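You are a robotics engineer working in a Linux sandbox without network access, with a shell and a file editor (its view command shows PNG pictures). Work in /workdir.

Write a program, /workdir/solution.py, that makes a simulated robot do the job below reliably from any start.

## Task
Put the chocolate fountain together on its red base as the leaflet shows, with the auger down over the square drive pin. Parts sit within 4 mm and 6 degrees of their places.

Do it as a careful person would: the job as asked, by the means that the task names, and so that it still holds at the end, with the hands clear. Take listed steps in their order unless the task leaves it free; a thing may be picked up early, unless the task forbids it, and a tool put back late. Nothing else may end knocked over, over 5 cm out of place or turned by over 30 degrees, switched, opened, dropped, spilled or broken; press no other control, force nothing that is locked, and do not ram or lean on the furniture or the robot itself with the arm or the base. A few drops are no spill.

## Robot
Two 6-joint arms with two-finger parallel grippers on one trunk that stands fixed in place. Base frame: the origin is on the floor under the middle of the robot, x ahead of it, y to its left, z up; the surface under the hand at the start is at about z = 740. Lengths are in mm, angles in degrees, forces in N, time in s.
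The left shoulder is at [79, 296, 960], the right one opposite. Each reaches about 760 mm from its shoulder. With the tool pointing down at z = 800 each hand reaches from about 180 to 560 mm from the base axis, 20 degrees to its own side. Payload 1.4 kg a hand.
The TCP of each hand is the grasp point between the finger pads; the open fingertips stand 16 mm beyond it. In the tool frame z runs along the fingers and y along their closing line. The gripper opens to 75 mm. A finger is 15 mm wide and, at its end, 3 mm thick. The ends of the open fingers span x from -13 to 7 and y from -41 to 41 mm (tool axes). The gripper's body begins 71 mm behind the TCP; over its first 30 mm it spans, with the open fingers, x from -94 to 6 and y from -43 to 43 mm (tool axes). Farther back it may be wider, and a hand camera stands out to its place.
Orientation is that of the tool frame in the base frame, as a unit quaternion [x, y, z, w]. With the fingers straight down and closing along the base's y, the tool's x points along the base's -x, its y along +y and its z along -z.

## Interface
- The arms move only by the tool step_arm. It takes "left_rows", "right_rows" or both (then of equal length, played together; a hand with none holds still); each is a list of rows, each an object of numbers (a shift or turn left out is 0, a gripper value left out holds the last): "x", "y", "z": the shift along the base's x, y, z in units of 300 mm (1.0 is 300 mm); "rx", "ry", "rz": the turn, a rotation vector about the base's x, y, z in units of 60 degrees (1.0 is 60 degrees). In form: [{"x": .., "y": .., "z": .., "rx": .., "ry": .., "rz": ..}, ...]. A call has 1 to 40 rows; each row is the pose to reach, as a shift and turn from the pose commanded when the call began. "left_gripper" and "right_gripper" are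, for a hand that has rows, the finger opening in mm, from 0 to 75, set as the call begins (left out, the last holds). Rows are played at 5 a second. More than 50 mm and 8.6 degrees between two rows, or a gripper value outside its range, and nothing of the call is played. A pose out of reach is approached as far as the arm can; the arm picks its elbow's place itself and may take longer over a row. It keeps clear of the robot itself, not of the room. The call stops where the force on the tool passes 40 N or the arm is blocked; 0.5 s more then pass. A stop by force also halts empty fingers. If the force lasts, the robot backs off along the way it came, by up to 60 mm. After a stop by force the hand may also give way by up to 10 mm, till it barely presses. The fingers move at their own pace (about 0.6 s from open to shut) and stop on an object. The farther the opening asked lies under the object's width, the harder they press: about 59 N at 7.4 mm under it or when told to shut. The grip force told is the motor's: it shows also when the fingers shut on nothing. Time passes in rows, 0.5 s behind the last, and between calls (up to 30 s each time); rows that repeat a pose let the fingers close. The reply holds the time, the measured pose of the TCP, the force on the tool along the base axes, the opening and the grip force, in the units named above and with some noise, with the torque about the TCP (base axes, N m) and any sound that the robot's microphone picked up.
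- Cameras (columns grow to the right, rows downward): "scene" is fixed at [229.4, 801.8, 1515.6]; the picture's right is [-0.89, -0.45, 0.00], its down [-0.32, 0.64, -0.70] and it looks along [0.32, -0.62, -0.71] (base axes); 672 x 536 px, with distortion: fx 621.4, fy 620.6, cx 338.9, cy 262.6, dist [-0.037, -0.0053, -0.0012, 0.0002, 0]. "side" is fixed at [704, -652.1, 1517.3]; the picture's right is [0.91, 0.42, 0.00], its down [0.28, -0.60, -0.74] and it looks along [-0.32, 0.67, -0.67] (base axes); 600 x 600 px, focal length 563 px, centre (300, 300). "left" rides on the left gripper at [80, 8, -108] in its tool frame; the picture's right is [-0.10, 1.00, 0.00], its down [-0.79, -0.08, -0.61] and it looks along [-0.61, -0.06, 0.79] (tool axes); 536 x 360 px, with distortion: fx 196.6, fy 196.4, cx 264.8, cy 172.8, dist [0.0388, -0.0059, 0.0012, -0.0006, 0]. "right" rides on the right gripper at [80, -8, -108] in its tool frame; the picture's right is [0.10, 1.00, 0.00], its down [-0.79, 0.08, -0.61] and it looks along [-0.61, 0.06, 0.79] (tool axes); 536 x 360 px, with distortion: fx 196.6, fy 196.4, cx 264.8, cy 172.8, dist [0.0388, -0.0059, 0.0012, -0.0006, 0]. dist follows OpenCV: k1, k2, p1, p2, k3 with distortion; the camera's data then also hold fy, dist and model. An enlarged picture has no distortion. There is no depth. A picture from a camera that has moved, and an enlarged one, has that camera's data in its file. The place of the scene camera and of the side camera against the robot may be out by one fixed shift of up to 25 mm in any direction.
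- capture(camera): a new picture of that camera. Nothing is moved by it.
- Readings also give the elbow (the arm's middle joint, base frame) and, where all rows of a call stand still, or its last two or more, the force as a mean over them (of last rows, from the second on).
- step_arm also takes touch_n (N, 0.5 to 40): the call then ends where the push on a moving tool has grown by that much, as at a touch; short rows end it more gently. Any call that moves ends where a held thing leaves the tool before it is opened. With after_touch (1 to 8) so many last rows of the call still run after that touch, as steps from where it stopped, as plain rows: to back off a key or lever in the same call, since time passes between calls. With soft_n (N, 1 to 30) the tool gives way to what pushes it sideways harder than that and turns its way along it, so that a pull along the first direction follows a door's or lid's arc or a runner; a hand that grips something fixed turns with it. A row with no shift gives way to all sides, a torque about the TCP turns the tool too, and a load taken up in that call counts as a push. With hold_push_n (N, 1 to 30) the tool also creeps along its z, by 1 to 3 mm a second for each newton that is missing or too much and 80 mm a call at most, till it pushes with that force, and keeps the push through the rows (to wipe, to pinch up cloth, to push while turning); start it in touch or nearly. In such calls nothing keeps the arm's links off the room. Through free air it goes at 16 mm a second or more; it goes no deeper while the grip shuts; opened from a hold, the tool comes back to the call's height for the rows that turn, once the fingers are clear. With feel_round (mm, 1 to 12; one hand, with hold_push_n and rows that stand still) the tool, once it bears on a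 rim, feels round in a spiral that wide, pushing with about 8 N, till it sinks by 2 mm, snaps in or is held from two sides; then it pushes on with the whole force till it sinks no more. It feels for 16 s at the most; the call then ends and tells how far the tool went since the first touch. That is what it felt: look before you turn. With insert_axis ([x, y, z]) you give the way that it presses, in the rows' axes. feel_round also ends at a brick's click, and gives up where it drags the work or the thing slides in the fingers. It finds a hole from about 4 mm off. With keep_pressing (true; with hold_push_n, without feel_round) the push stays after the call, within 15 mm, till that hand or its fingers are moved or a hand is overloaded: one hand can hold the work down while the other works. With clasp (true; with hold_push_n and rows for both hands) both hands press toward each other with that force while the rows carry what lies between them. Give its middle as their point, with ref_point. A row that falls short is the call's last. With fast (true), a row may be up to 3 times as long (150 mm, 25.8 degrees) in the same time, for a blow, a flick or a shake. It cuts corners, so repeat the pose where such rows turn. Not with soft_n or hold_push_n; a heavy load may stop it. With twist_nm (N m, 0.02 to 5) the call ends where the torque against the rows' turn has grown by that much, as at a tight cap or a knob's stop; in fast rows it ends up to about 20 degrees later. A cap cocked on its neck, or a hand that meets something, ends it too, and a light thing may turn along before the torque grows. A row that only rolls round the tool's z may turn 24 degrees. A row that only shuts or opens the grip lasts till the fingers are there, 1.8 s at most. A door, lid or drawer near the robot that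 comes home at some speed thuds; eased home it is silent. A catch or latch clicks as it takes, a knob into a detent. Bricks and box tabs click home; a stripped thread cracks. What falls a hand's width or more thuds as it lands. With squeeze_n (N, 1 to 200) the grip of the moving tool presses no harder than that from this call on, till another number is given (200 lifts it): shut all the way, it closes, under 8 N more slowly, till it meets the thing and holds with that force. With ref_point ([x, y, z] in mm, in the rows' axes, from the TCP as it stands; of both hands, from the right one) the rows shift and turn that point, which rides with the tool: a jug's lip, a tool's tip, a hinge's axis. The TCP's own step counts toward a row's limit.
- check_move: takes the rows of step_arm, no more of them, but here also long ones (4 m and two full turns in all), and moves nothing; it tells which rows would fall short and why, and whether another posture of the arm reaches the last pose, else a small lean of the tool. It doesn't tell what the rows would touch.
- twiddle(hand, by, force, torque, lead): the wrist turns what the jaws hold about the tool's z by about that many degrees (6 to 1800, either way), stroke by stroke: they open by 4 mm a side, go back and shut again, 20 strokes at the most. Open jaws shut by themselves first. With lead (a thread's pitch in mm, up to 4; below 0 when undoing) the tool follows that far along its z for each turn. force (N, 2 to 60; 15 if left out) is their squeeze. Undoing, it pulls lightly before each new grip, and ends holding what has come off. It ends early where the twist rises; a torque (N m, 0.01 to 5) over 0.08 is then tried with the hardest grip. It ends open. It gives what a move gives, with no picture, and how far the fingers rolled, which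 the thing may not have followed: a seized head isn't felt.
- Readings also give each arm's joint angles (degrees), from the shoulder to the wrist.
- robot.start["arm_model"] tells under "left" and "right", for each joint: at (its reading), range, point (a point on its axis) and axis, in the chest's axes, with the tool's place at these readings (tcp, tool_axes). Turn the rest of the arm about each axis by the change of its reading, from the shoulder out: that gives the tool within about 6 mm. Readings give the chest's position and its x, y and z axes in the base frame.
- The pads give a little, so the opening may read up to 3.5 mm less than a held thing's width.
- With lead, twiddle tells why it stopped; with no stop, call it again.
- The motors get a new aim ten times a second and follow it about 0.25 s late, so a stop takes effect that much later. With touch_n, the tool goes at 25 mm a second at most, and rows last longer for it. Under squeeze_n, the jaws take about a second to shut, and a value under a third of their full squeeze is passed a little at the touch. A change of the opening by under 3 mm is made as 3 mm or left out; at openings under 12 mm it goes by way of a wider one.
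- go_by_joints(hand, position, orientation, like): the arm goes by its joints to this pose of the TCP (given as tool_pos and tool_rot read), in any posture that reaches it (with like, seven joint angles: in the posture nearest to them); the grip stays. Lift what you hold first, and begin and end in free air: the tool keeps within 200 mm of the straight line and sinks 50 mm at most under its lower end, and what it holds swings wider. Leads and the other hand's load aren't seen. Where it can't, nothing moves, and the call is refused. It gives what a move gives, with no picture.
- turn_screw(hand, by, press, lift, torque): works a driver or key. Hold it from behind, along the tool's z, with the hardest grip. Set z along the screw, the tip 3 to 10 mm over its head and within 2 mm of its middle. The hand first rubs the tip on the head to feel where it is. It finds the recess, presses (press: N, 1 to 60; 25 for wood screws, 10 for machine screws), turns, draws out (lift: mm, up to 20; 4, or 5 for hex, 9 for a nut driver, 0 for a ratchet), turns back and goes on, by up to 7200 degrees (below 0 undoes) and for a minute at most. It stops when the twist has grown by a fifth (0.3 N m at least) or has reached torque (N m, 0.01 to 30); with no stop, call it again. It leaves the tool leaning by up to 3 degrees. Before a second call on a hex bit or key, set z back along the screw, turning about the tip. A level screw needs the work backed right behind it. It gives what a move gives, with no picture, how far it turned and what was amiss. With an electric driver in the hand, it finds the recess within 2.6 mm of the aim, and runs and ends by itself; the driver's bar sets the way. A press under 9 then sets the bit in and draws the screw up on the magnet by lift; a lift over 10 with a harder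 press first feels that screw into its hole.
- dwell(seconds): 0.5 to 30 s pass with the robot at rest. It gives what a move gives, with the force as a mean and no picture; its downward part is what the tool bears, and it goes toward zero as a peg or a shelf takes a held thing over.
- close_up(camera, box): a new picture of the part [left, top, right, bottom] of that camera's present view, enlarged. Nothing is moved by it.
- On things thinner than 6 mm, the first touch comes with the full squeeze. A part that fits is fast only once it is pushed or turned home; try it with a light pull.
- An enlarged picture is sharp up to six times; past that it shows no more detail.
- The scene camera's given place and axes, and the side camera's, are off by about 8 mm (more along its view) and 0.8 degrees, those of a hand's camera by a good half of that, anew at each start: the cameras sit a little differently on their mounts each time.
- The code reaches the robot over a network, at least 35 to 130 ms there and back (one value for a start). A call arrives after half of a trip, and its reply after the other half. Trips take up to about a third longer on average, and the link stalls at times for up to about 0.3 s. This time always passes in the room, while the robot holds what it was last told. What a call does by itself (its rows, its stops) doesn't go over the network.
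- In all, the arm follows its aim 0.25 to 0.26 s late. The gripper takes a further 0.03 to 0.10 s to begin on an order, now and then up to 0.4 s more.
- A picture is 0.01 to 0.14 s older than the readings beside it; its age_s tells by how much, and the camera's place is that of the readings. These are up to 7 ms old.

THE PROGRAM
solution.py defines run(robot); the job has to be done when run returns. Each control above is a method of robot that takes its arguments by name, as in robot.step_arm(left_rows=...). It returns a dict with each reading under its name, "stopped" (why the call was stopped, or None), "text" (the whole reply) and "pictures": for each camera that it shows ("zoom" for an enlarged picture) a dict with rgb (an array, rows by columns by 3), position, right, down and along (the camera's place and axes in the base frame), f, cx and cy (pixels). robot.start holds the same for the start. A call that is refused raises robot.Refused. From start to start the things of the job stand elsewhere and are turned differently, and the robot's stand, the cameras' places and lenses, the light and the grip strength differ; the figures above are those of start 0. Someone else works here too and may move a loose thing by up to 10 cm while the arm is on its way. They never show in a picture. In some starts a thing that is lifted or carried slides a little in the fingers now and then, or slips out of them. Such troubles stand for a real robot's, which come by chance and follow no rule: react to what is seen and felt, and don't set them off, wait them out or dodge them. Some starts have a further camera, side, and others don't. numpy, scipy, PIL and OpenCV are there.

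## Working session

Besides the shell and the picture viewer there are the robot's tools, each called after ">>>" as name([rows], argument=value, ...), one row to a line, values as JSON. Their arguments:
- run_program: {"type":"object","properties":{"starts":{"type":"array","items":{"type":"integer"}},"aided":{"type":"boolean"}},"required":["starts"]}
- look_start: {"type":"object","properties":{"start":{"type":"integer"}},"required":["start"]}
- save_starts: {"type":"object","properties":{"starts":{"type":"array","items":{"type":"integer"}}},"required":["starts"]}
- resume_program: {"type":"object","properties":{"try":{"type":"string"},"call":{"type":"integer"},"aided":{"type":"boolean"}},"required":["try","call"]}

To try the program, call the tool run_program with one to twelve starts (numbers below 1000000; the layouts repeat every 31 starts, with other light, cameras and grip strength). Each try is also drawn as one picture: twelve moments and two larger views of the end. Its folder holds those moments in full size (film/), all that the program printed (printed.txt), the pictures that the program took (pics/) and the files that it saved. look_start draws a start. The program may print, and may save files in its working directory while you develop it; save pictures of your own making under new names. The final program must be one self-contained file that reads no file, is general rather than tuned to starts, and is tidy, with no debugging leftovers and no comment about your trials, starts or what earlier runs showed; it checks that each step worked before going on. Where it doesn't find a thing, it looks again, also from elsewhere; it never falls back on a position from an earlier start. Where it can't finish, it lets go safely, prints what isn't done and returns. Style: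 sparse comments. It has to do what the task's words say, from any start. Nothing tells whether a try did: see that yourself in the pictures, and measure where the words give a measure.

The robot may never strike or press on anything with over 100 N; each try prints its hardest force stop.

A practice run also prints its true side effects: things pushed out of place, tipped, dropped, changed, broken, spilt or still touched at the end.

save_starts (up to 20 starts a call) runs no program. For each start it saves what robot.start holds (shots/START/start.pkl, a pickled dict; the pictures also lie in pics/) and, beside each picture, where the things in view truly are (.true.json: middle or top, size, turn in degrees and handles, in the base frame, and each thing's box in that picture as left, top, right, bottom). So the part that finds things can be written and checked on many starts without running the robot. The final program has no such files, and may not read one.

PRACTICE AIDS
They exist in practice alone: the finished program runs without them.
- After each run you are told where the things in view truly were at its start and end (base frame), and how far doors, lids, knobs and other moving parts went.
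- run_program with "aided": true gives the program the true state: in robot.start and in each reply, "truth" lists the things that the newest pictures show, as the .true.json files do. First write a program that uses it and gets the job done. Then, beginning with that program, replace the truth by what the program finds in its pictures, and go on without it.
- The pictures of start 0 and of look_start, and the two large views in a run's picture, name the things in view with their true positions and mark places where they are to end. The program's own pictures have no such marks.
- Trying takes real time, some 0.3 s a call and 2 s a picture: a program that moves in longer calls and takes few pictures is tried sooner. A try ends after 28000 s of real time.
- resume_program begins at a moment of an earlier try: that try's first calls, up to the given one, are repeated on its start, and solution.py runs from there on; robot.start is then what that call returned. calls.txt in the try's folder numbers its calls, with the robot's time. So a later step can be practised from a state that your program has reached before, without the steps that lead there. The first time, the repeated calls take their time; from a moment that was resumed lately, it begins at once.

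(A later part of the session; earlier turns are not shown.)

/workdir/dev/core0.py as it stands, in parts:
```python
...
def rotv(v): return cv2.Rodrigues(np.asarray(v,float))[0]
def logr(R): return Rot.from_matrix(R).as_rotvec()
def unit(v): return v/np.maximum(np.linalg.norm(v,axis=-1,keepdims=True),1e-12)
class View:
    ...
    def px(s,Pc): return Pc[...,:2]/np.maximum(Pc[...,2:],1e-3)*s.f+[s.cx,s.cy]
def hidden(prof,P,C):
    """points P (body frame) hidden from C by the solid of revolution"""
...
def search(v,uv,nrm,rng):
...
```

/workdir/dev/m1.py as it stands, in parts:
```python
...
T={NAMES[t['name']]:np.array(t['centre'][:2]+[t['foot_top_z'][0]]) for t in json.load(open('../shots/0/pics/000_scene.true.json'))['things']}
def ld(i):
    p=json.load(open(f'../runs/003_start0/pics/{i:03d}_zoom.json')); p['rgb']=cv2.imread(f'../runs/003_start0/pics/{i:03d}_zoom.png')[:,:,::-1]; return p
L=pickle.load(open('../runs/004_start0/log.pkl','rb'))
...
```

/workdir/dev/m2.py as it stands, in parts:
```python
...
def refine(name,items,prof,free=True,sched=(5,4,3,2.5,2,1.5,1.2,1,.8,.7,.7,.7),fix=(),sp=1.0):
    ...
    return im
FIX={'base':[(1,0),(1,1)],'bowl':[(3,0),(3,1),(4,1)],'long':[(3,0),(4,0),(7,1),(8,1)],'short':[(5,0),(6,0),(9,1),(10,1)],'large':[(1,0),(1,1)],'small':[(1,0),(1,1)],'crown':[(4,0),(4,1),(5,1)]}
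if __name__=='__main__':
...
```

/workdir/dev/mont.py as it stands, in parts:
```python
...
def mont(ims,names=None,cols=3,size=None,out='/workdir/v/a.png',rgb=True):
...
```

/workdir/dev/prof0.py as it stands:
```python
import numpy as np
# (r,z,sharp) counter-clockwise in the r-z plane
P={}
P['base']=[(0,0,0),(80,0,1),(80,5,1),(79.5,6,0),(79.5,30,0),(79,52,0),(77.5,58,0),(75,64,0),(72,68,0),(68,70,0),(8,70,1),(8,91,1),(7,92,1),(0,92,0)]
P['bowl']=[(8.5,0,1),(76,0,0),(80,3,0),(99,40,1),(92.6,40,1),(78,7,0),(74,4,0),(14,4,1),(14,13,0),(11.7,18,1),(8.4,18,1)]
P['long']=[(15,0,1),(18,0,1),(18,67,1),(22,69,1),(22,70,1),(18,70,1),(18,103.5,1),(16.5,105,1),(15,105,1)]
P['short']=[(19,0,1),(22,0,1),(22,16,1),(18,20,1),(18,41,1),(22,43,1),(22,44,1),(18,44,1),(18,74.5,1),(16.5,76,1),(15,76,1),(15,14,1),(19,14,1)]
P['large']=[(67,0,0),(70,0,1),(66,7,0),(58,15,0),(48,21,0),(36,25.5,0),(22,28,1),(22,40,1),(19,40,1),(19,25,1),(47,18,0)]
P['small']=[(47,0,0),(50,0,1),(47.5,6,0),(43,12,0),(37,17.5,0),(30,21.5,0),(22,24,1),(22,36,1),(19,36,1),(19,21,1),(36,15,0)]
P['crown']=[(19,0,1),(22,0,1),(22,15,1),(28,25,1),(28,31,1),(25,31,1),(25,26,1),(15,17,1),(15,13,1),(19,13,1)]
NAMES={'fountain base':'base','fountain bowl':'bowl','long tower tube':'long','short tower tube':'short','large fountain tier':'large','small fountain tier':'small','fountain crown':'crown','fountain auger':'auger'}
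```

View /workdir/v/a.png

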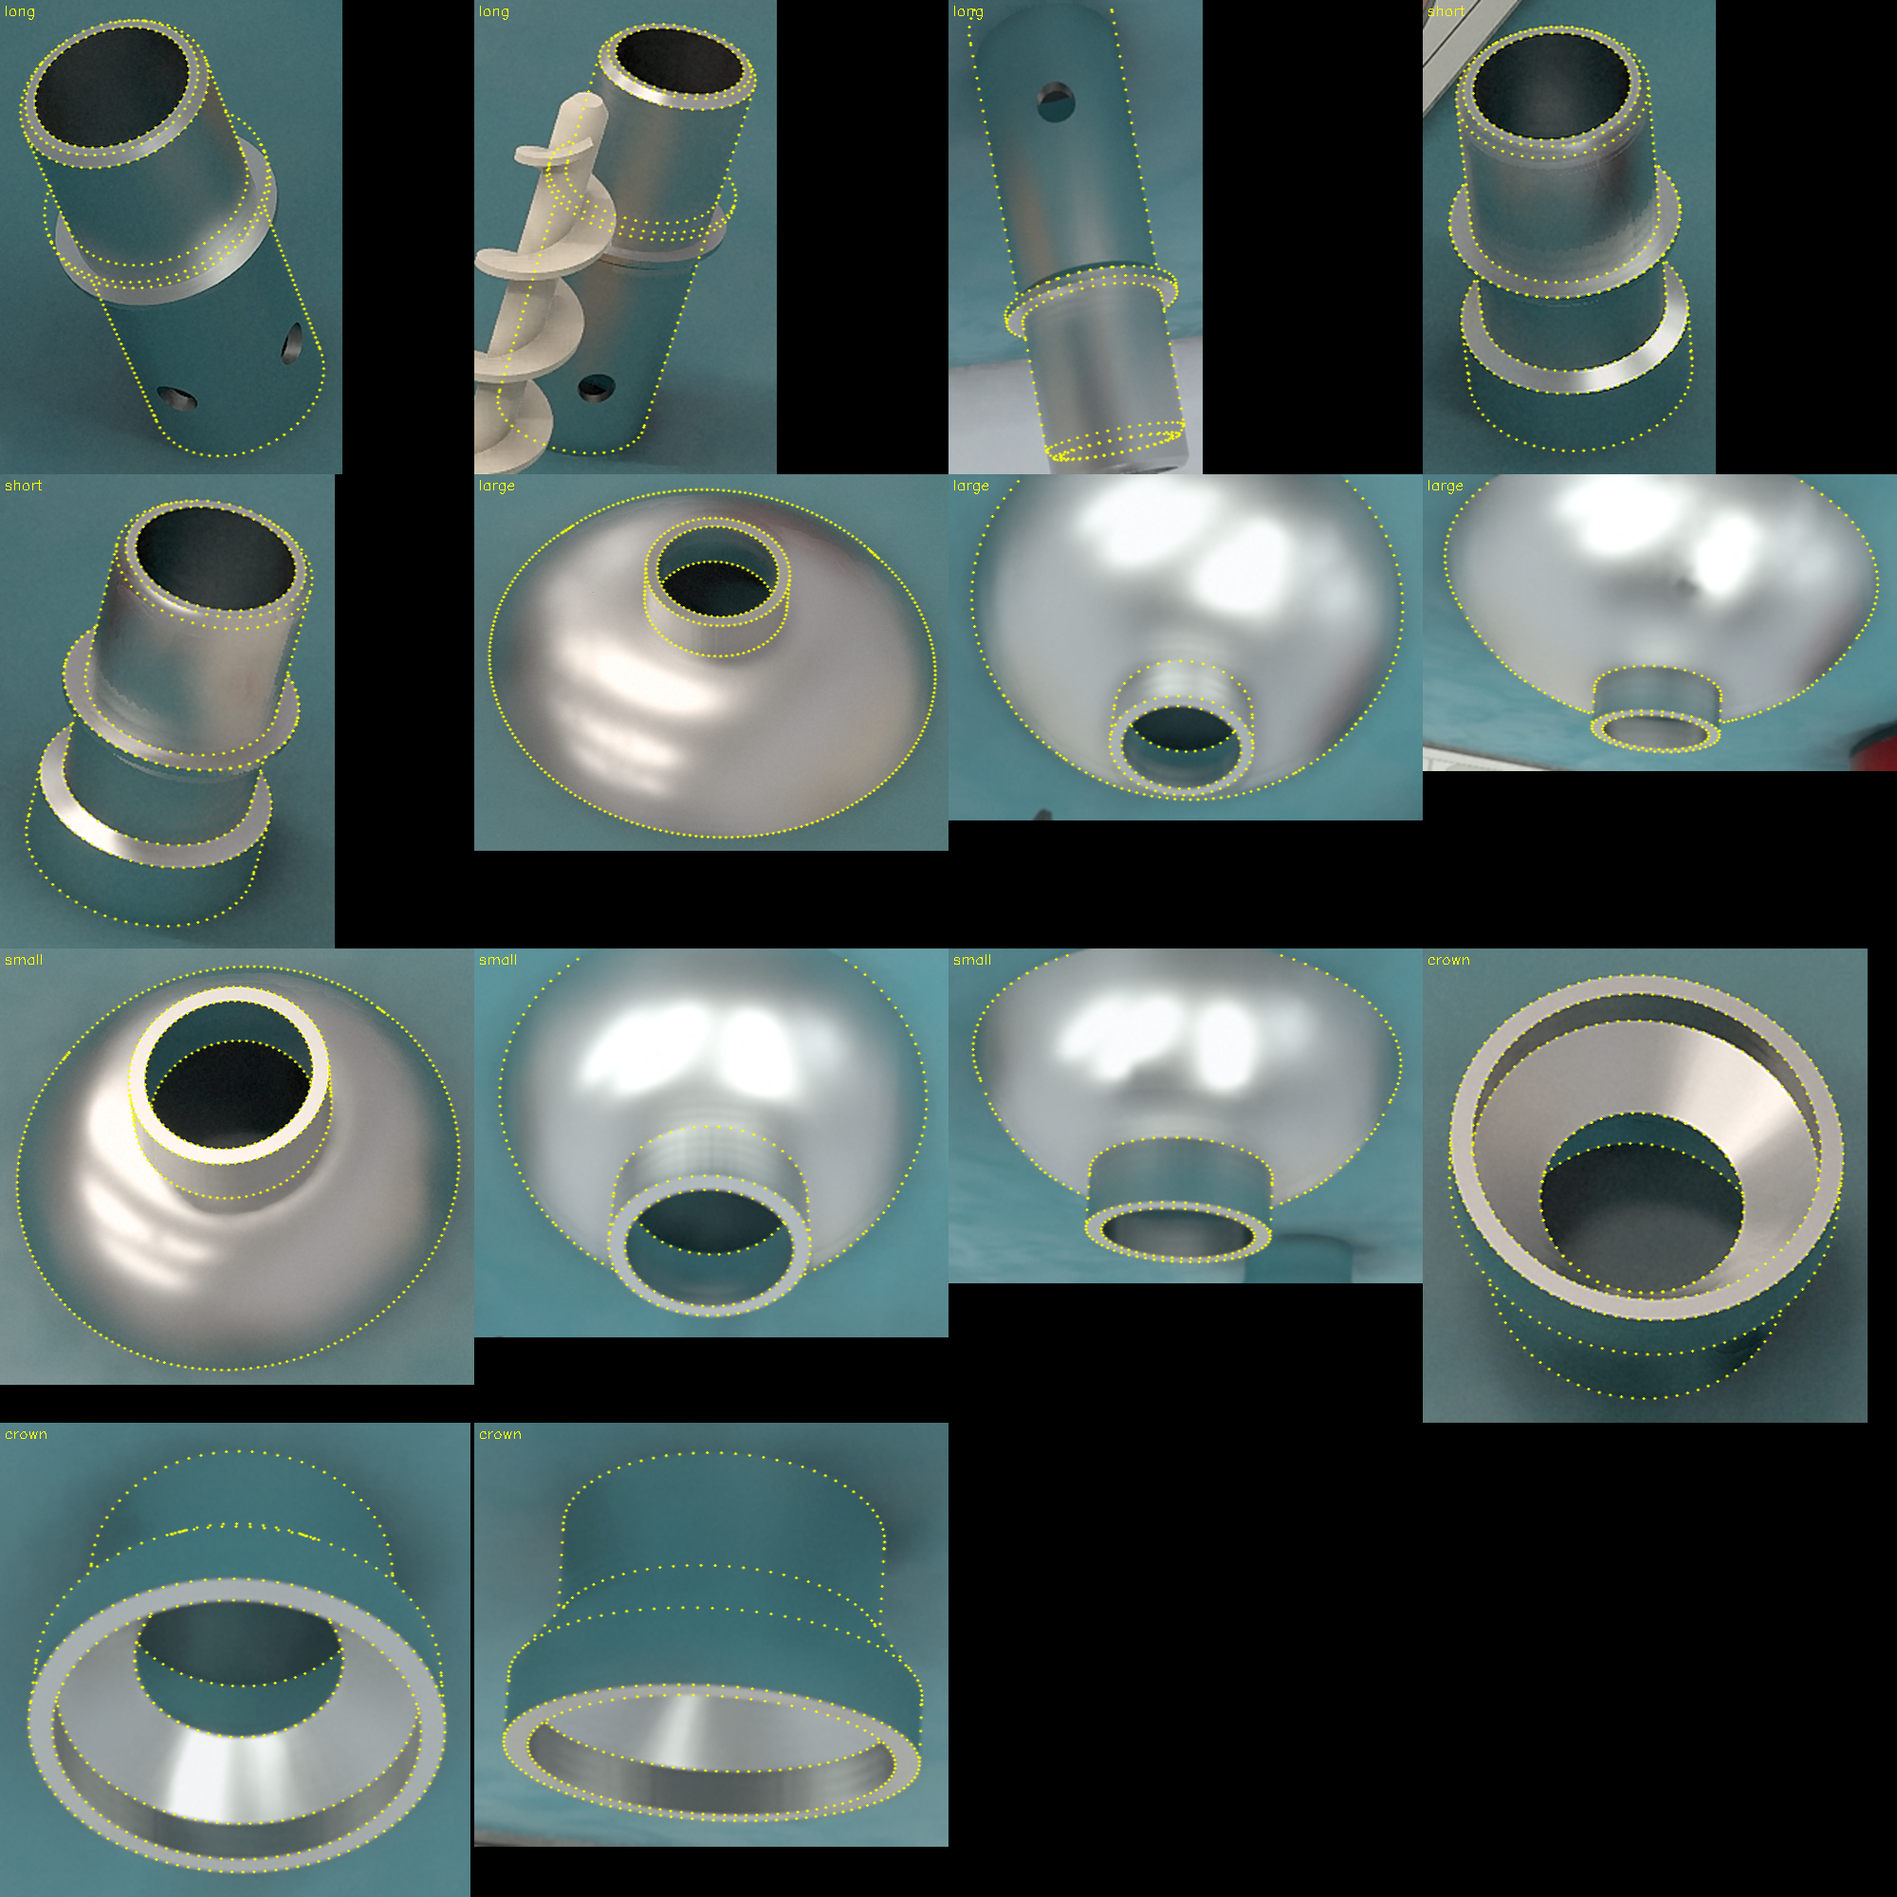

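```bash
cd /workdir/dev; python3 - <<'E'
import re
s=open('/workdir/dev/prof0.py').read()
s=re.sub(r"P\['long'\]=.*","P['long']=[(14.7,0,1),(18,0,1),(18,60,1),(22,63,1),(18,63,1),(18,103,1),(16.5,105,1),(14.7,105,1)]",s)
open('/workdir/dev/prof0.py','w').write(s)
s=open('/workdir/dev/m2.py').read()
s=s.replace("'long':[(3,0),(4,0),(7,1),(8,1)]","'long':[(3,0),(6,1),(7,1)]")
open('/workdir/dev/m2.py','w').write(s)
E
python3 m1.py; python3 m2.py long
cat > m3.py <<'E'
from m1 import *
from scipy.optimize import least_squares
def aug(q,C,step):
    rs,rh,zh,zc,ro,pitch,th,ph0,z0,z1,rt,zt=q
    prof=np.array([(0,0),(rh,0),(rh,zh),(rs,zc),(rs,zt),(rt,146),(0,146)],float)
    return prof
def pts(q,yaw,C,keep=None):
    rs,rh,zh,zc,ro,pitch,th,ph0,z0,z1,rt,zt=q
    out=[];tan=[]
    z=np.linspace(z0,z1,260); a=yaw+np.radians(ph0)+2*np.pi*(z-80)/pitch
    for dz in(-th/2,th/2):
        out.append(np.c_[ro*np.cos(a),ro*np.sin(a),z+dz]); tan.append(unit(np.c_[-ro*np.sin(a),ro*np.cos(a),0*z+pitch/2/np.pi]))
    pc=np.arctan2(C[1],C[0]); rc=np.hypot(*C[:2])
    for r,za,zb,n in((rs,zc,zt,80),(rh,0,zh,15)):
        for sg in(1,-1):
            b=pc+sg*np.arccos(r/rc); zz=np.linspace(za,zb,n); out.append(np.c_[r*np.cos(b)+0*zz,r*np.sin(b)+0*zz,zz]); tan.append(np.tile([0,0,1.],(n,1)))
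    for r,zz in((rh,0),(rh,zh),(rt,146),(rs,zt)):
        b=np.arange(30)*2*np.pi/30; out.append(np.c_[r*np.cos(b),r*np.sin(b),zz+0*b]); tan.append(np.c_[-np.sin(b),np.cos(b),0*b])
    Pp=np.vstack(out); Tn=np.vstack(tan)
    if keep is None:
        Q=Pp.copy(); Q[:,:2]*=1.03; Q[:260,2]-=.2; Q[260:520,2]+=.2
        keep=~hidden(aug(q,C,1),Q,C)
        X=Q[:,None]+unit(C-Q)[:,None]*np.arange(.3,45,.3)[None,:,None]
        u=X[...,2]-80-(np.arctan2(X[...,1],X[...,0])-yaw-np.radians(ph0))*pitch/2/np.pi; u=(u+pitch/2)%pitch-pitch/2
        keep&=~((np.abs(u)<th/2)&(np.hypot(X[...,0],X[...,1])<ro)&(X[...,2]>z0-1)&(X[...,2]<z1+1)).any(1)
    return Pp[keep],Tn[keep],keep
views=[View(ld(8)),View(ld(14)),View(L[31]['pic'])]
yaw=np.radians(-59)
q=np.array([5,8,22,25,13,28,2.2,0,26,138,3.5,143.5])
def search_init(v,q,hand):
    g=cv2.resize(v.img,None,fx=.5,fy=.5,interpolation=cv2.INTER_AREA); gx=cv2.Sobel(g,-1,1,0)/8; gy=cv2.Sobel(g,-1,0,1)/8; maps=[]
    for a in np.arange(8)*np.pi/8:
        m=np.linalg.norm(gx*np.cos(a)+gy*np.sin(a),axis=2); o=np.linalg.norm(-gx*np.sin(a)+gy*np.cos(a),axis=2)
        m=np.maximum(m-1.5*o,0); m=m/(m+5); maps.append(np.pad(cv2.GaussianBlur(m,(0,0),1),180))
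    best=[]; R0=v.R.T; t0=v.R.T@(T['auger']-v.p)
    for pitch in([26,27,28,29,30,-28] if not hand else [q[5]]):
     for ph in(np.arange(0,360,20) if not hand else [q[7]]):
      for sc in([1] if not hand else [.92,.96,1,1.04,1.08]):
       for rz in([0] if not hand else [-6,-3,0,3,6]):
        qq=q.copy(); qq[5]=pitch; qq[7]=ph; R=rotv(np.radians([0,0,rz]))@R0; t=(t0+R0[:,2]*80)*sc-R[:,2]*80
        Pp,Tn,_=pts(qq,yaw,-R.T@t); Pc=Pp@R.T+t; uv=v.px(Pc); tn=v.px(Pc+.01*Tn@R.T)-uv; b=np.round(np.arctan2(-tn[:,0],tn[:,1])/np.pi*8).astype(int)%8; k=np.round(uv/2).astype(int)+100
        S=sum(maps[j][y:y+161,x:x+161] for j,(x,y) in zip(b[::2],k[::2]))/len(k)*2; iy,ix=np.unravel_index(S.argmax(),S.shape)
        best.append((S.max(),qq,R,t+np.array([ix-80,iy-80,0])*2*t[2]/v.f))
    b=max(best,key=lambda b:b[0]); print(b[0],b[1][[5,7]]); return b[1:]
S=[search_init(v,q,False) for v in views[:2]]; q=S[0][0]; S.append(search_init(views[2],q,True))
poses=[s[1:] for s in S]; q0=q.copy()
for sig in(4,3,3,2,2,1.5,1,1,.8,.8):
    data=[]
    for v,(R,t) in zip(views,poses):
        C=-R.T@t; Pp,Tn,keep=pts(q,yaw,C); Pc=Pp@R.T+t; uv=v.px(Pc); tn=unit(v.px(Pc+.01*Tn@R.T)-uv); nr=tn[:,::-1]*[1,-1]
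        off,s=search(v,uv,nr,int(3*sig+1)); w=np.sqrt(s)*np.exp(-.5*(off/sig)**2); j=w.argmax(1); i=np.arange(len(j)); d=off[i,j]; ss=s[i,j]
        data.append((keep,uv+d[:,None]*nr,nr,np.sqrt(ss**2/(ss**2+9))/(1+(d/sig)**2)))
    def res(x):
        r=[(x[:12]-q0)/np.array([2,2,2,2,2,2,2,50,.01,.01,2,2])]
        for k,(v,(R,t),(keep,tg,nr,w)) in enumerate(zip(views,poses,data)):
            e=x[12+6*k:18+6*k]; R2=rotv(e[3:])@R; t2=t+e[:3]; Pp,_,_=pts(x[:12],yaw,-R2.T@t2,keep)
            r+=[w*((v.px(Pp@R2.T+t2)-tg)*nr).sum(1),logr(R2@v.R)/np.radians(.3 if k<2 else 5)]
        return np.concatenate(r)
    x=least_squares(res,np.r_[q,np.zeros(18)],max_nfev=4).x; q=x[:12]
    poses=[(rotv(x[15+6*k:18+6*k])@R,t+x[12+6*k:15+6*k]) for k,(R,t) in enumerate(poses)]
print('rs,rh,zh,zc,ro,pitch,th,ph0,z0,z1,rt,zt',q.round(2))
ims=[]
for v,(R,t) in zip(views,poses):
    uv=v.px(pts(q,yaw,-R.T@t)[0]@R.T+t); lo=np.maximum(uv.min(0)-15,0).astype(int); hi=(uv.max(0)+15).astype(int)
    im=v.rgb[lo[1]:hi[1],lo[0]:hi[0]]; k=900/max(im.shape[:2]); im=cv2.resize(im,None,fx=k,fy=k,interpolation=cv2.INTER_CUBIC)
    for p in (uv-lo+.5)*k-.5: cv2.circle(im,tuple((p*16).astype(int)),14,(255,0,0),-1,cv2.LINE_AA,4)
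    ims.append(im)
mont(ims,None,3,(420,900))
E
python3 m3.py
```

```text
long (14.70,0.00|2.0,2.0) (18.01,-0.26|0.1,0.3) (17.98,58.30|0.1,0.1) (22.00,61.88|0.0,0.1) (17.98,61.94|0.0,0.1) (18.00,102.94|0.0,0.1) (16.49,105.00|0.0,0.0) (14.71,105.00|0.0,0.0) [0.75 0.55 0.62]
0.49633230764083996 [ 28. 320.]
0.55165656314432 [ 29. 320.]Traceback (most recent call last):
  File "/workdir/dev/m3.py", line 45, in <module>
    S=[search_init(v,q,False) for v in views[:2]]; q=S[0][0]; S.append(search_init(views[2],q,True))
                                                                       ~~~~~~~~~~~^^^^^^^^^^^^^^^^^
  File "/workdir/dev/m3.py", line 42, in search_init
    S=sum(maps[j][y:y+161,x:x+161] for j,(x,y) in zip(b[::2],k[::2]))/len(k)*2; iy,ix=np.unravel_index(S.argmax(),S.shape)
      ~~~^^^^^^^^^^^^^^^^^^^^^^^^^^^^^^^^^^^^^^^^^^^^^^^^^^^^^^^^^^^^
ValueError: operands could not be broadcast together with shapes (161,161) (0,161) 
```

View /workdir/v/a.png

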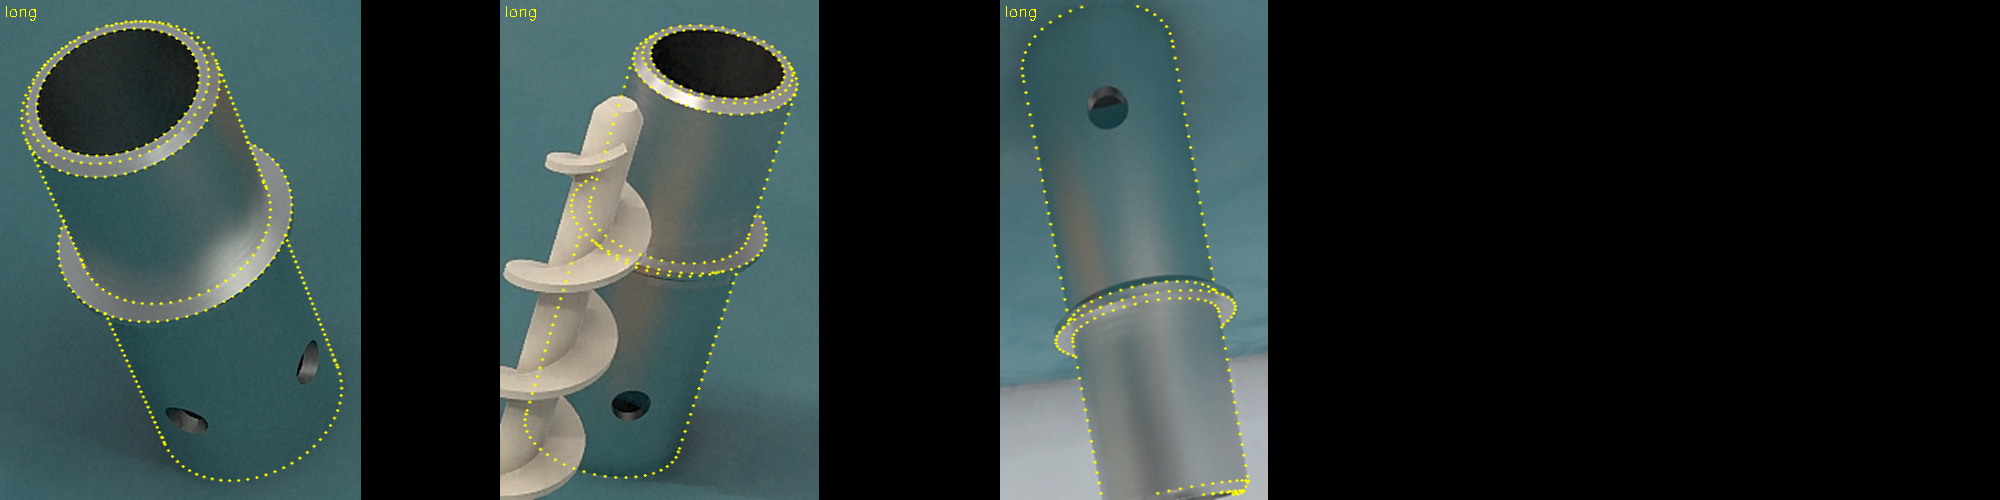

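```bash
cd /workdir/dev; sed -i 's/k=np.round(uv\/2).astype(int)+100/k=np.clip(np.round(uv\/2).astype(int),-90,[v.w\/\/2+90,v.h\/\/2+90])+100/' m3.py; python3 m3.py
```

```text
0.49633230764083996 [ 28. 320.]
0.55165656314432 [ 29. 320.]
0.34616764052692084 [ 28. 320.]
rs,rh,zh,zc,ro,pitch,th,ph0,z0,z1,rt,zt [  5.04   8.52  20.95  25.    13.21  27.99   2.04 334.32  26.   138.
   2.99 141.8 ]
```

View /workdir/v/a.png

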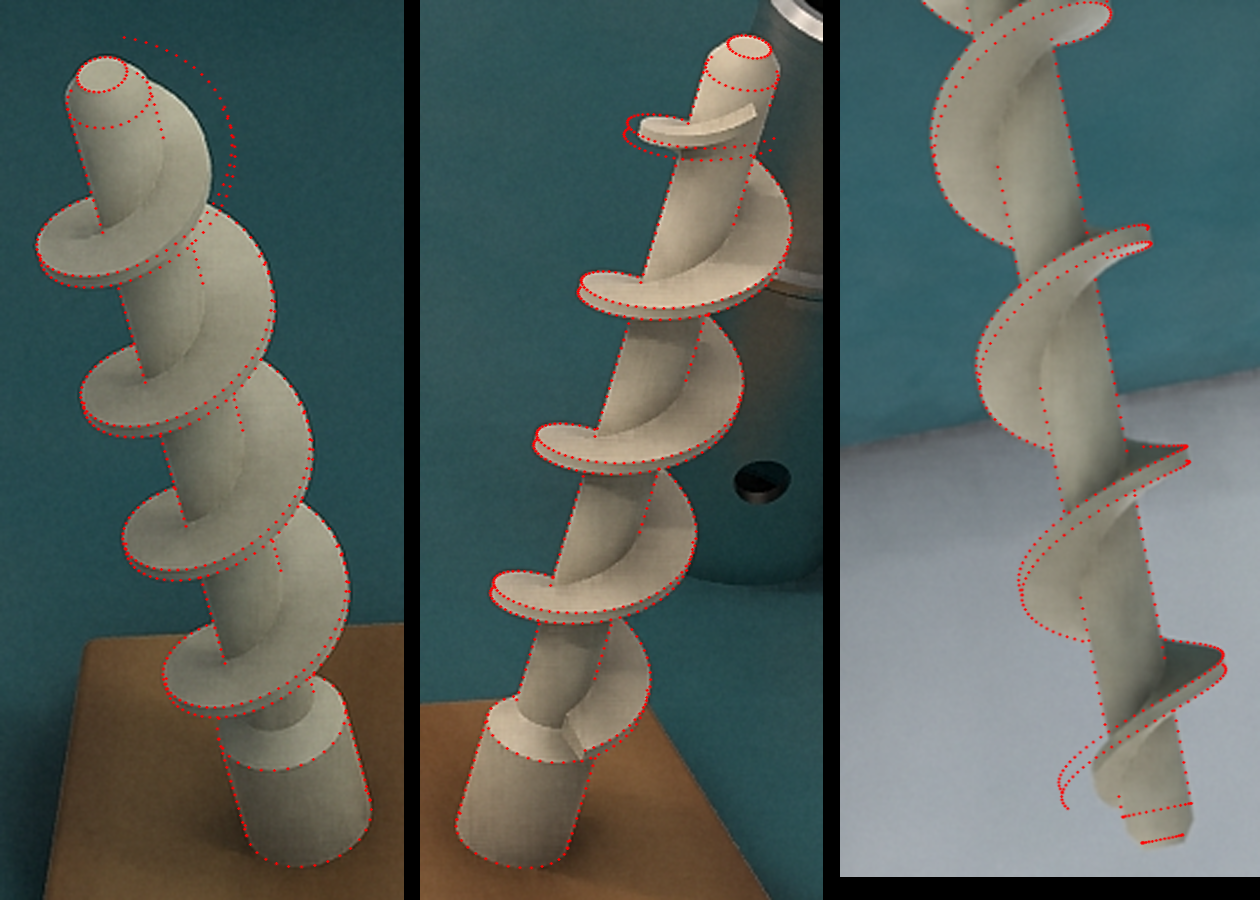

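```bash
cd /workdir/dev; python3 -c "
from m1 import *
ims=[]
for i in (30,35,37,39):
    v=View(L[i]['pic']); im=(255*(v.rgb/255.)**.55).astype(np.uint8)[120:330,120:440]; im=cv2.resize(im,None,fx=3,fy=3,interpolation=cv2.INTER_CUBIC)
    r=L[i]['read']; R=Rot.from_quat(r['left_tool_rot']).as_matrix(); p=np.array(r['left_tool_pos']); g=r['left_opening']/2
    for sg in(1,-1):
      for x,z,c in[(0,0,(255,0,0)),(7,16,(0,255,0)),(-13,16,(0,255,0)),(0,16,(255,255,0)),(0,-20,(0,0,255)),(-20,-20,(0,255,255)),(-20,-50,(255,0,255))]:
        uv=v.px((p+R@[x,sg*g,z]-v.p)@v.R); cv2.circle(im,tuple(((uv-120+.5)*3).astype(int)),3,c,-1)
    ims.append(im); print((v.p-p)@R,(R.T@v.R).round(4).tolist())
mont(ims,None,2)
"
```

```text
[  80.18955371    8.90057395 -106.87724388] [[-0.0968, -0.7872, -0.6091], [0.9953, -0.077, -0.0586], [-0.0008, -0.6119, 0.791]]
[  80.29466232    9.73037752 -107.24727016] [[-0.0988, -0.7871, -0.6089], [0.9951, -0.0765, -0.0626], [0.0027, -0.6121, 0.7908]]
[  80.06540965    9.40138423 -107.38777469] [[-0.098, -0.7874, -0.6085], [0.9952, -0.076, -0.062], [0.0025, -0.6117, 0.7911]]
[  80.3891849     9.23012663 -107.46419736] [[-0.0974, -0.7874, -0.6087], [0.9952, -0.0756, -0.0615], [0.0024, -0.6118, 0.791]]
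```

View /workdir/v/a.png

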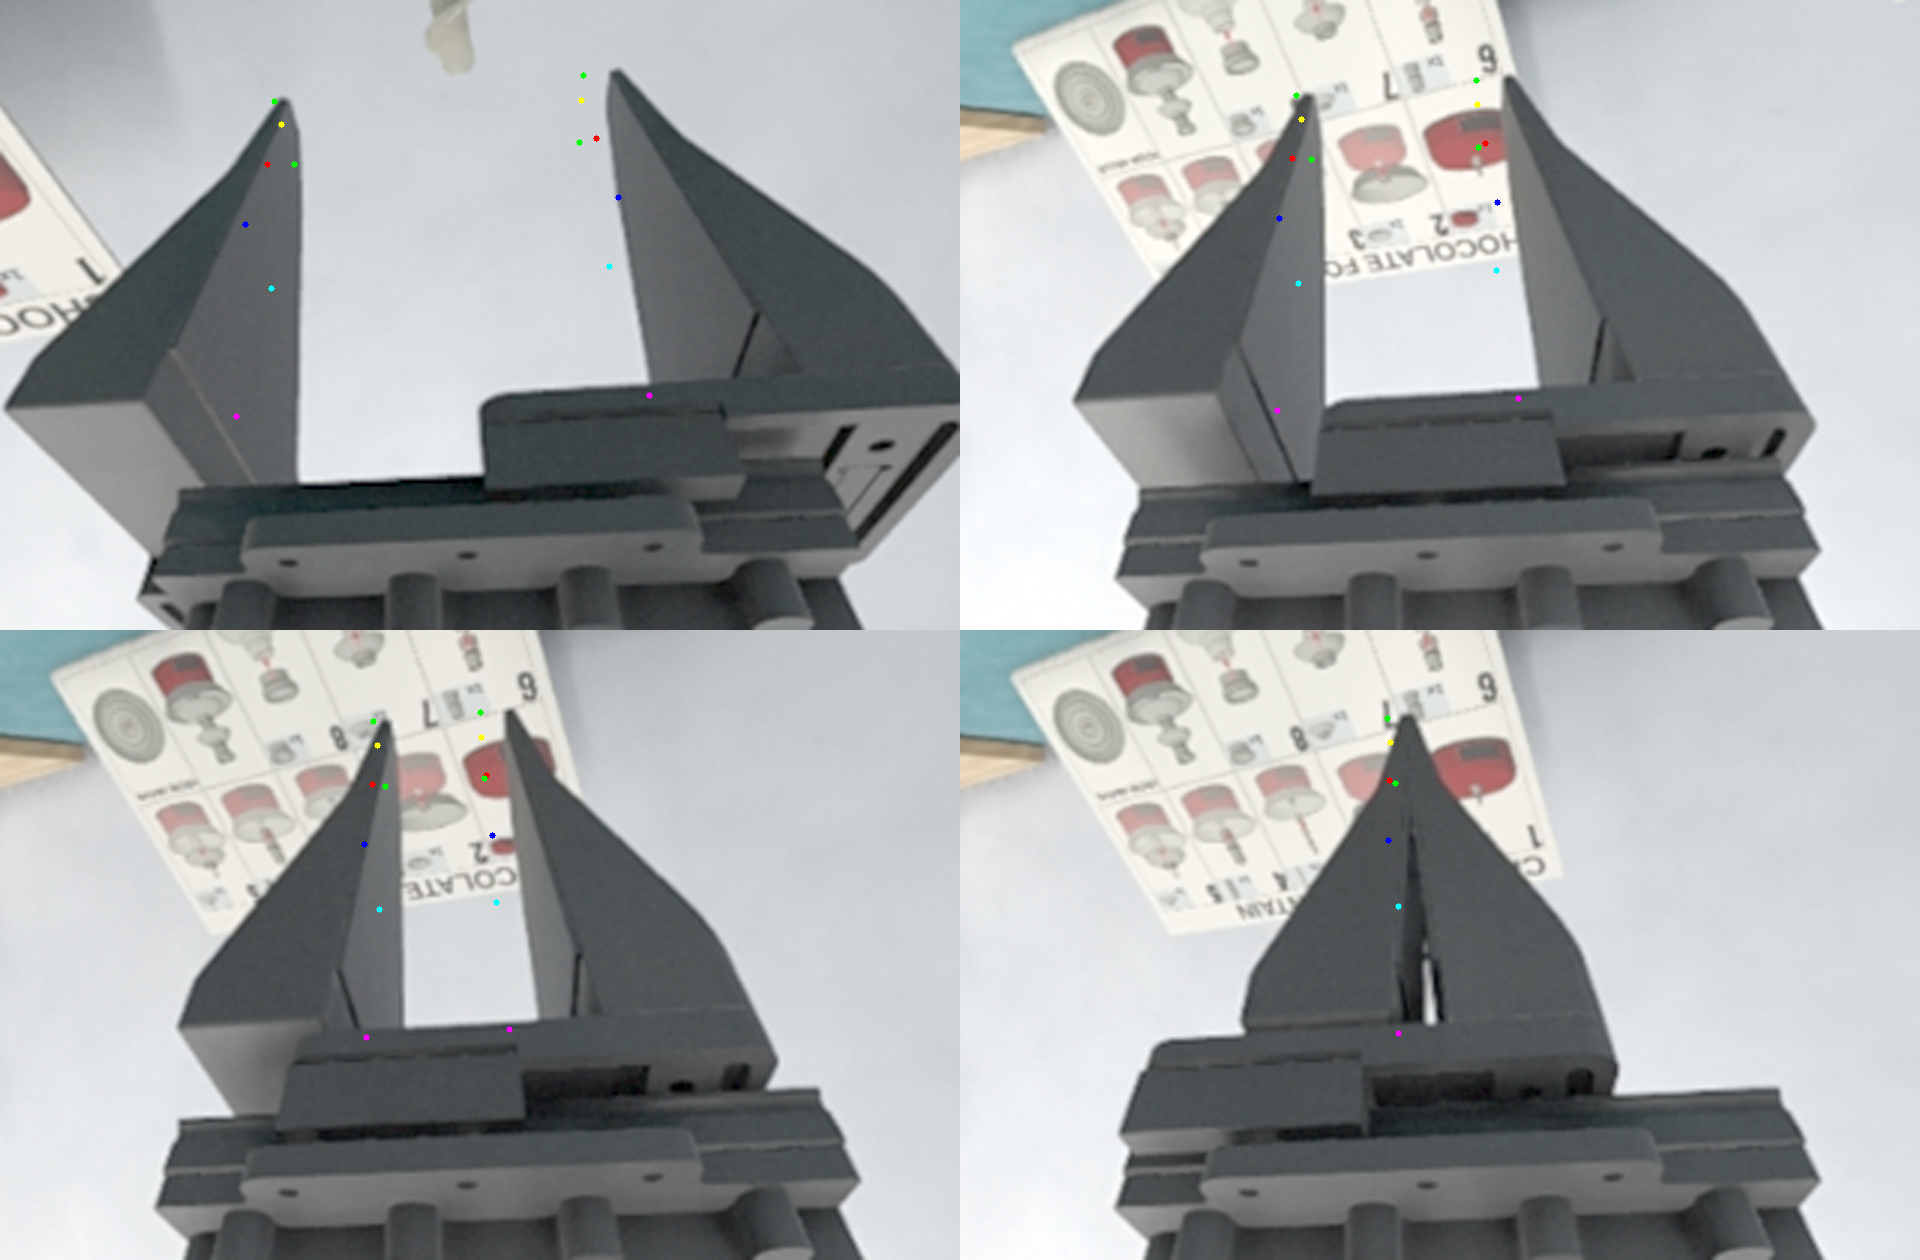

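```bash
cd /workdir/dev; python3 - <<'E'
import re
s=open('prof0.py').read()
new={'base':"[(0,0,0),(80,0,1),(80,6,1),(79,6,0),(79,48,0),(76.3,57,0),(73.6,64.5,0),(71.8,67.3,0),(68,70,0),(8,70,1),(8,91,1),(7,92,1),(0,92,0)]",
'bowl':"[(8.4,0,1),(76,0,0),(79.2,3,0),(99,40,1),(92.55,40,1),(78,7,0),(74,4,0),(14,4,1),(14,13,0),(11.7,18.2,1),(8.3,18.2,1)]",
'long':"[(14.7,0,1),(18,0,1),(18,56,1),(22,60,1),(22,62,1),(18,62,1),(18,103,1),(16.5,105,1),(14.7,105,1)]",
'short':"[(18.5,0,1),(22,0,1),(22,16,1),(18,18,1),(18,36,1),(22,40,1),(22,42,1),(18,42,1),(18,74,1),(16.5,76,1),(14.7,76,1),(14.7,14,1),(18.5,14,1)]",
'large':"[(67,0,0),(70,0,1),(65.2,7.1,0),(57.6,14.9,0),(48.3,20.4,0),(36,24.3,0),(22,26,1),(22,40,1),(18.5,40,1),(18.5,23.6,1),(47,18,0)]",
'small':"[(47,0,0),(50,0,1),(47.1,6.2,0),(42.9,11.9,0),(37.9,16.8,0),(30,20.5,0),(22,22,1),(22,36,1),(18.5,36,1),(18.5,19.8,1),(36,15,0)]",
'crown':"[(19,0,1),(22,0,1),(22,14,1),(28,22,1),(28,31,1),(24.9,31,1),(24.9,24,1),(14.7,16,1),(14.7,12,1),(18.5,12,1)]"}
for k,v in new.items(): s=re.sub(r"P\['%s'\]=.*"%k,"P['%s']=%s"%(k,v),s)
open('prof0.py','w').write(s)
E
cat > m4.py <<'E'
from m2 import *
from scipy.optimize import least_squares
import io,contextlib
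poses=pickle.load(open('poses0.pkl','rb')); D={'left':[],'right':[]}
am=pickle.load(open('../shots/0/start.pkl','rb'))['arm_model']
for (n,p),(R,t) in list(zip(obs,poses))[11:]:
    l=[l for l in L if l['pic'] is p][0]
    if l['name'].startswith('pin'): continue
    it=dict(v=View(p),R=R,t=t)
    with contextlib.redirect_stdout(io.StringIO()): refine(n,[it],P[n],free=False)
    v=it['v']; h=l['cam']; r=l['read']; Rt=Rot.from_quat(r[h+'_tool_rot']).as_matrix()
    up=v.R@it['R'][:,2]; e=np.cross(up,[0,0,1]); pos=v.p+v.R@it['t']
    print(h,n,'tilt err tool frame',np.degrees(Rt.T@e).round(2),'pos err',(pos-T[n]).round(1),'q',r[h+'_joint angles'])
    D[h].append((n,it,Rt,np.array(r[h+'_tool_pos']),np.array(r[h+'_joint angles'])))
def axes(m,q):
    R=np.eye(3); t=np.zeros(3); o=[]
    for a,p,q0,qq in zip(m['axis'],m['point'],m['at'],q):
        a=R@a; p=R@(np.array(p)+[0,0,960])+t; o.append((a,p)); Q=rotv(a*np.radians(qq-q0)); R=Q@R; t=Q@(t-p)+p
    return [o[i] for i in(0,1,3,4,5,6)]
for h in D:
  for sq in(1e-4,1):
    def res(x):
        r=[x[:3]/8,x[3:6]/4,x[6:]/sq]
        for n,it,Rt,pt,q in D[h]:
            v=it['v']; Q=Rt@rotv(np.radians(x[3:6]))@Rt.T; pos=pt+Rt@x[:3]+Q@(v.p+v.R@it['t']-pt); up=Q@v.R@it['R'][:,2]
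            for (a,p),d in list(zip(axes(am[h],q),x[6:]))[::-1]:
                Q=rotv(a*np.radians(d)); pos=Q@(pos-p)+p; up=Q@up
            r+=[(pos-T[n])/.7,np.degrees(up[:2])/.2]
        return np.concatenate(r)
    s=least_squares(res,np.zeros(12)); print(h,s.x.round(2)); print((s.fun[12:].reshape(-1,5)*[.7,.7,.7,.2,.2]).round(2))
E
python3 m1.py; python3 m4.py
```

```text
right small tilt err tool frame [-0.86 -4.48  0.3 ] pos err [ -3.2  -0.  -10.8] q [5.1, 21.2, 0.0, 116.3, 22.5, 89.7, -0.1]
right small tilt err tool frame [-0.93 -4.03  0.93] pos err [  1.6   0.6 -15.5] q [5.2, 12.4, 0.0, 147.7, -25.2, 90.1, 0.1]
right crown tilt err tool frame [-0.71 -3.9   0.27] pos err [-3.2  0.4 -9.9] q [11.4, 45.7, 0.0, 77.0, 37.0, 90.2, 0.1]
right crown tilt err tool frame [-0.85 -3.78  0.86] pos err [  2.    0.5 -15.4] q [11.4, 32.7, 0.0, 116.6, -14.4, 90.1, 0.0]
right large tilt err tool frame [-0.44 -4.2   0.17] pos err [-1.8 -5.6 -9.2] q [32.1, 46.1, 0.0, 74.5, 39.0, 90.2, 0.1]
right large tilt err tool frame [-0.69 -3.8   0.68] pos err [  3.1  -3.9 -14. ] q [32.2, 31.9, 0.0, 115.0, -12.1, 90.0, 0.1]
left base tilt err tool frame [-4.26  3.25  1.57] pos err [  2.2 -10.5   5.8] q [14.1, 25.2, 0.0, 94.1, 40.5, 90.0, 0.1]
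left base tilt err tool frame [-3.99  3.21  4.78] pos err [ -1.8 -11.9  10.4] q [14.1, 5.7, 0.0, 136.4, -12.3, 90.0, 0.0]
left bowl tilt err tool frame [-3.1   3.13  0.55] pos err [2.1 5.8 7.8] q [-22.3, 43.2, 0.0, 76.0, 50.6, 89.8, 0.1]
left bowl tilt err tool frame [-4.17  3.25  2.95] pos err [-0.5  4.2  9.3] q [-22.3, 25.9, 0.0, 117.4, 1.5, 90.0, 0.0]
left long tilt err tool frame [-3.21 -1.44  5.6 ] pos err [ 1.6 -1.2 14.6] q [-16.8, 49.8, 0.0, 76.9, -6.8, 89.7, 0.1]
left [ 4.5  -6.46  7.65 -2.75  2.09  5.81  0.    0.    0.    0.   -0.   -0.  ]
[[-3.92 -4.86 -3.86 -0.92  0.35]
 [-2.   -4.87  0.39 -0.99  0.33]
 [-2.62  2.17 -0.49 -0.7  -0.73]
 [-1.27  2.71  0.35 -0.82 -0.73]
 [-0.21  5.12  5.7   3.39  1.05]]
left [ 6.12  6.42  1.63 -1.89  1.65  6.    1.72  1.69 -1.77  0.52  0.58 -0.32]
[[-2.04 -3.82 -2.02 -0.83  0.49]
 [-0.73 -3.08  1.3  -0.98  0.17]
 [-1.52  3.46  0.14 -0.77 -0.48]
 [-0.74  4.04  0.46 -0.79 -0.71]
 [-0.56 -0.64  0.22  3.54  0.65]]
right [ -2.17   0.24 -11.67  -0.19  -3.99   1.43   0.     0.     0.    -0.
  -0.     0.  ]
[[ 1.36  1.35  2.01  0.49  0.24]
 [ 0.4   1.86 -3.47  0.04  0.14]
 [ 0.94  2.17  2.91 -0.09  0.03]
 [ 0.32  1.46 -3.42 -0.2  -0.  ]
 [ 1.7  -2.2   3.5   0.32 -0.1 ]
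 [ 1.58 -3.22 -2.15 -0.05 -0.27]]
right [-6.9  -6.85 -8.74 -0.35 -4.06  1.28  0.91 -0.98  1.7  -0.67  0.16  0.16]
[[ 0.81 -0.   -0.2   0.46  0.25]
 [-1.24  0.36 -3.1   0.01  0.14]
 [ 1.84  3.02  2.01 -0.11  0.02]
 [-0.59  1.94 -2.03 -0.22 -0.01]
 [ 2.38 -0.91  2.58  0.3  -0.11]
 [ 0.65 -3.   -0.95 -0.06 -0.28]]
```

```bash
cd /workdir/dev; cat > m5.py <<'E'
from m1 import *
from scipy.optimize import least_squares
idx=[28,30,34,35,36,37,38]; V=[View(L[i]['pic']) for i in idx]; G=[L[i]['read']['left_opening']/2 for i in idx]
Rc=np.array([[-0.098,-0.7873,-0.6087],[0.9952,-0.076,-0.061],[0.002,-0.6118,0.791]]); u,_,vt=np.linalg.svd(Rc); Rc=u@vt; pc=np.array([80,8,-108.])
def tri(a,b):
    A=[];B=[]
    for (x,y),g in((a,37.5),(b,13)):
        d=unit(Rc@np.array([(x/3+120-.33-V[0].cx)/V[0].f,(y/3+120-.33-V[0].cy)/V[0].f,1])); M=np.eye(3)-np.outer(d,d); A.append(M); B.append(M@(pc+[0,g,0]))
    return np.linalg.lstsq(np.vstack(A),np.concatenate(B),rcond=None)[0]
for a,b in[((285,98),(387,90)),((232,172),(347,165)),((35,355),(200,345)),((5,405),(180,395)),((175,350),(335,340)),((143,400),(322,390)),((298,130),(400,122)),((300,400),(403,393))]: print(tri(a,b).round(1))
# chains in finger frame (x, outward, z)
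X0=np.array([[5,3,14],[3,10,-3],[3,33,-40],[3,39,-49],   [2,0,14],[-10,0,12],[-22,0,0],[-55,0,-38]],float)
E=[(0,1),(1,2),(2,3),(5,6),(6,7)]
def proj(x,k,sg):
    X=x[6:].reshape(-1,3); R=rotv(np.radians(x[3:6]))@Rc; t=np.linspace(.1,.9,12)[:,None]
    Pp=np.vstack([X[a]+t*(X[b]-X[a]) for a,b in E]); Tn=np.vstack([np.tile(X[b]-X[a],(12,1)) for a,b in E])
    f=lambda Q:V[k].px(((Q+[0,G[k],0])*[1,sg,1]-pc-x[:3])@R)
    uv=f(Pp); return uv,unit(f(Pp+.001*Tn)-uv)[:,::-1]*[1,-1]
x=np.r_[0,-4,0,0,0,0,X0.ravel()]
for sig in(4,3,3,2,2,1.5,1,1,.7,.7):
    data=[]
    for k in range(len(V)):
        for sg in(1,-1):
            uv,nr=proj(x,k,sg); off,s=search(V[k],uv,nr,int(3*sig+1)); w=s*np.exp(-.5*(off/sig)**2); j=w.argmax(1); i=np.arange(len(j)); d=off[i,j]; ss=s[i,j]
            data.append((k,sg,uv+d[:,None]*nr,nr,ss**2/(ss**2+100)/(1+(d/sig)**2)))
    W=np.full(X0.shape,.15); W[4:,1]=3
    res=lambda x:np.concatenate([x[:3]/3,x[3:6]/.4,(x[6:]-X0.ravel())*W.ravel()]+[2*w*((proj(x,k,sg)[0]-tg)*nr).sum(1) for k,sg,tg,nr,w in data])
    x=least_squares(res,x,max_nfev=4).x
print(x[:6].round(2)); print(x[6:].reshape(-1,3).round(1),np.mean([d[4] for d in data],0).reshape(5,-1).mean(1))
ims=[]
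for k in(1,5):
    im=cv2.resize((255*(V[k].rgb/255.)**.55).astype(np.uint8)[130:270,120:440],None,fx=4,fy=4,interpolation=cv2.INTER_CUBIC)
    for sg in(1,-1):
        for p in (proj(x,k,sg)[0]-[120,130]+.5)*4-.5: cv2.circle(im,tuple((p*16).astype(int)),20,(255,0,0),-1,cv2.LINE_AA,4)
    ims.append(im)
mont(ims,None,1)
E
python3 m5.py
```

```text
[ 9.2  2.7 11.7]
[  6.2  -4.6 -11.9]
[ 11.5 -19.1 -58.2]
[ 10.6 -19.9 -65.3]
[  6.9  -1.  -55.4]
[  9.8  -0.8 -65.2]
[2.8 5.2 7.1]
[-46.4   1.2 -32.8]
[-4.03 -4.21  2.42 -0.23 -0.1   0.07]
[[  5.    2.8  13.9]
 [  5.2   7.5 -12.7]
 [  5.8  22.5 -49.1]
 [ -1.8  30.  -54.7]
 [  2.    0.   14. ]
 [ -8.6   0.1  11. ]
 [-18.6   0.3   1.2]
 [-40.1   1.4 -25.7]] [0.91702818 0.94325007 0.4447777  0.83207751 0.91252845]
```

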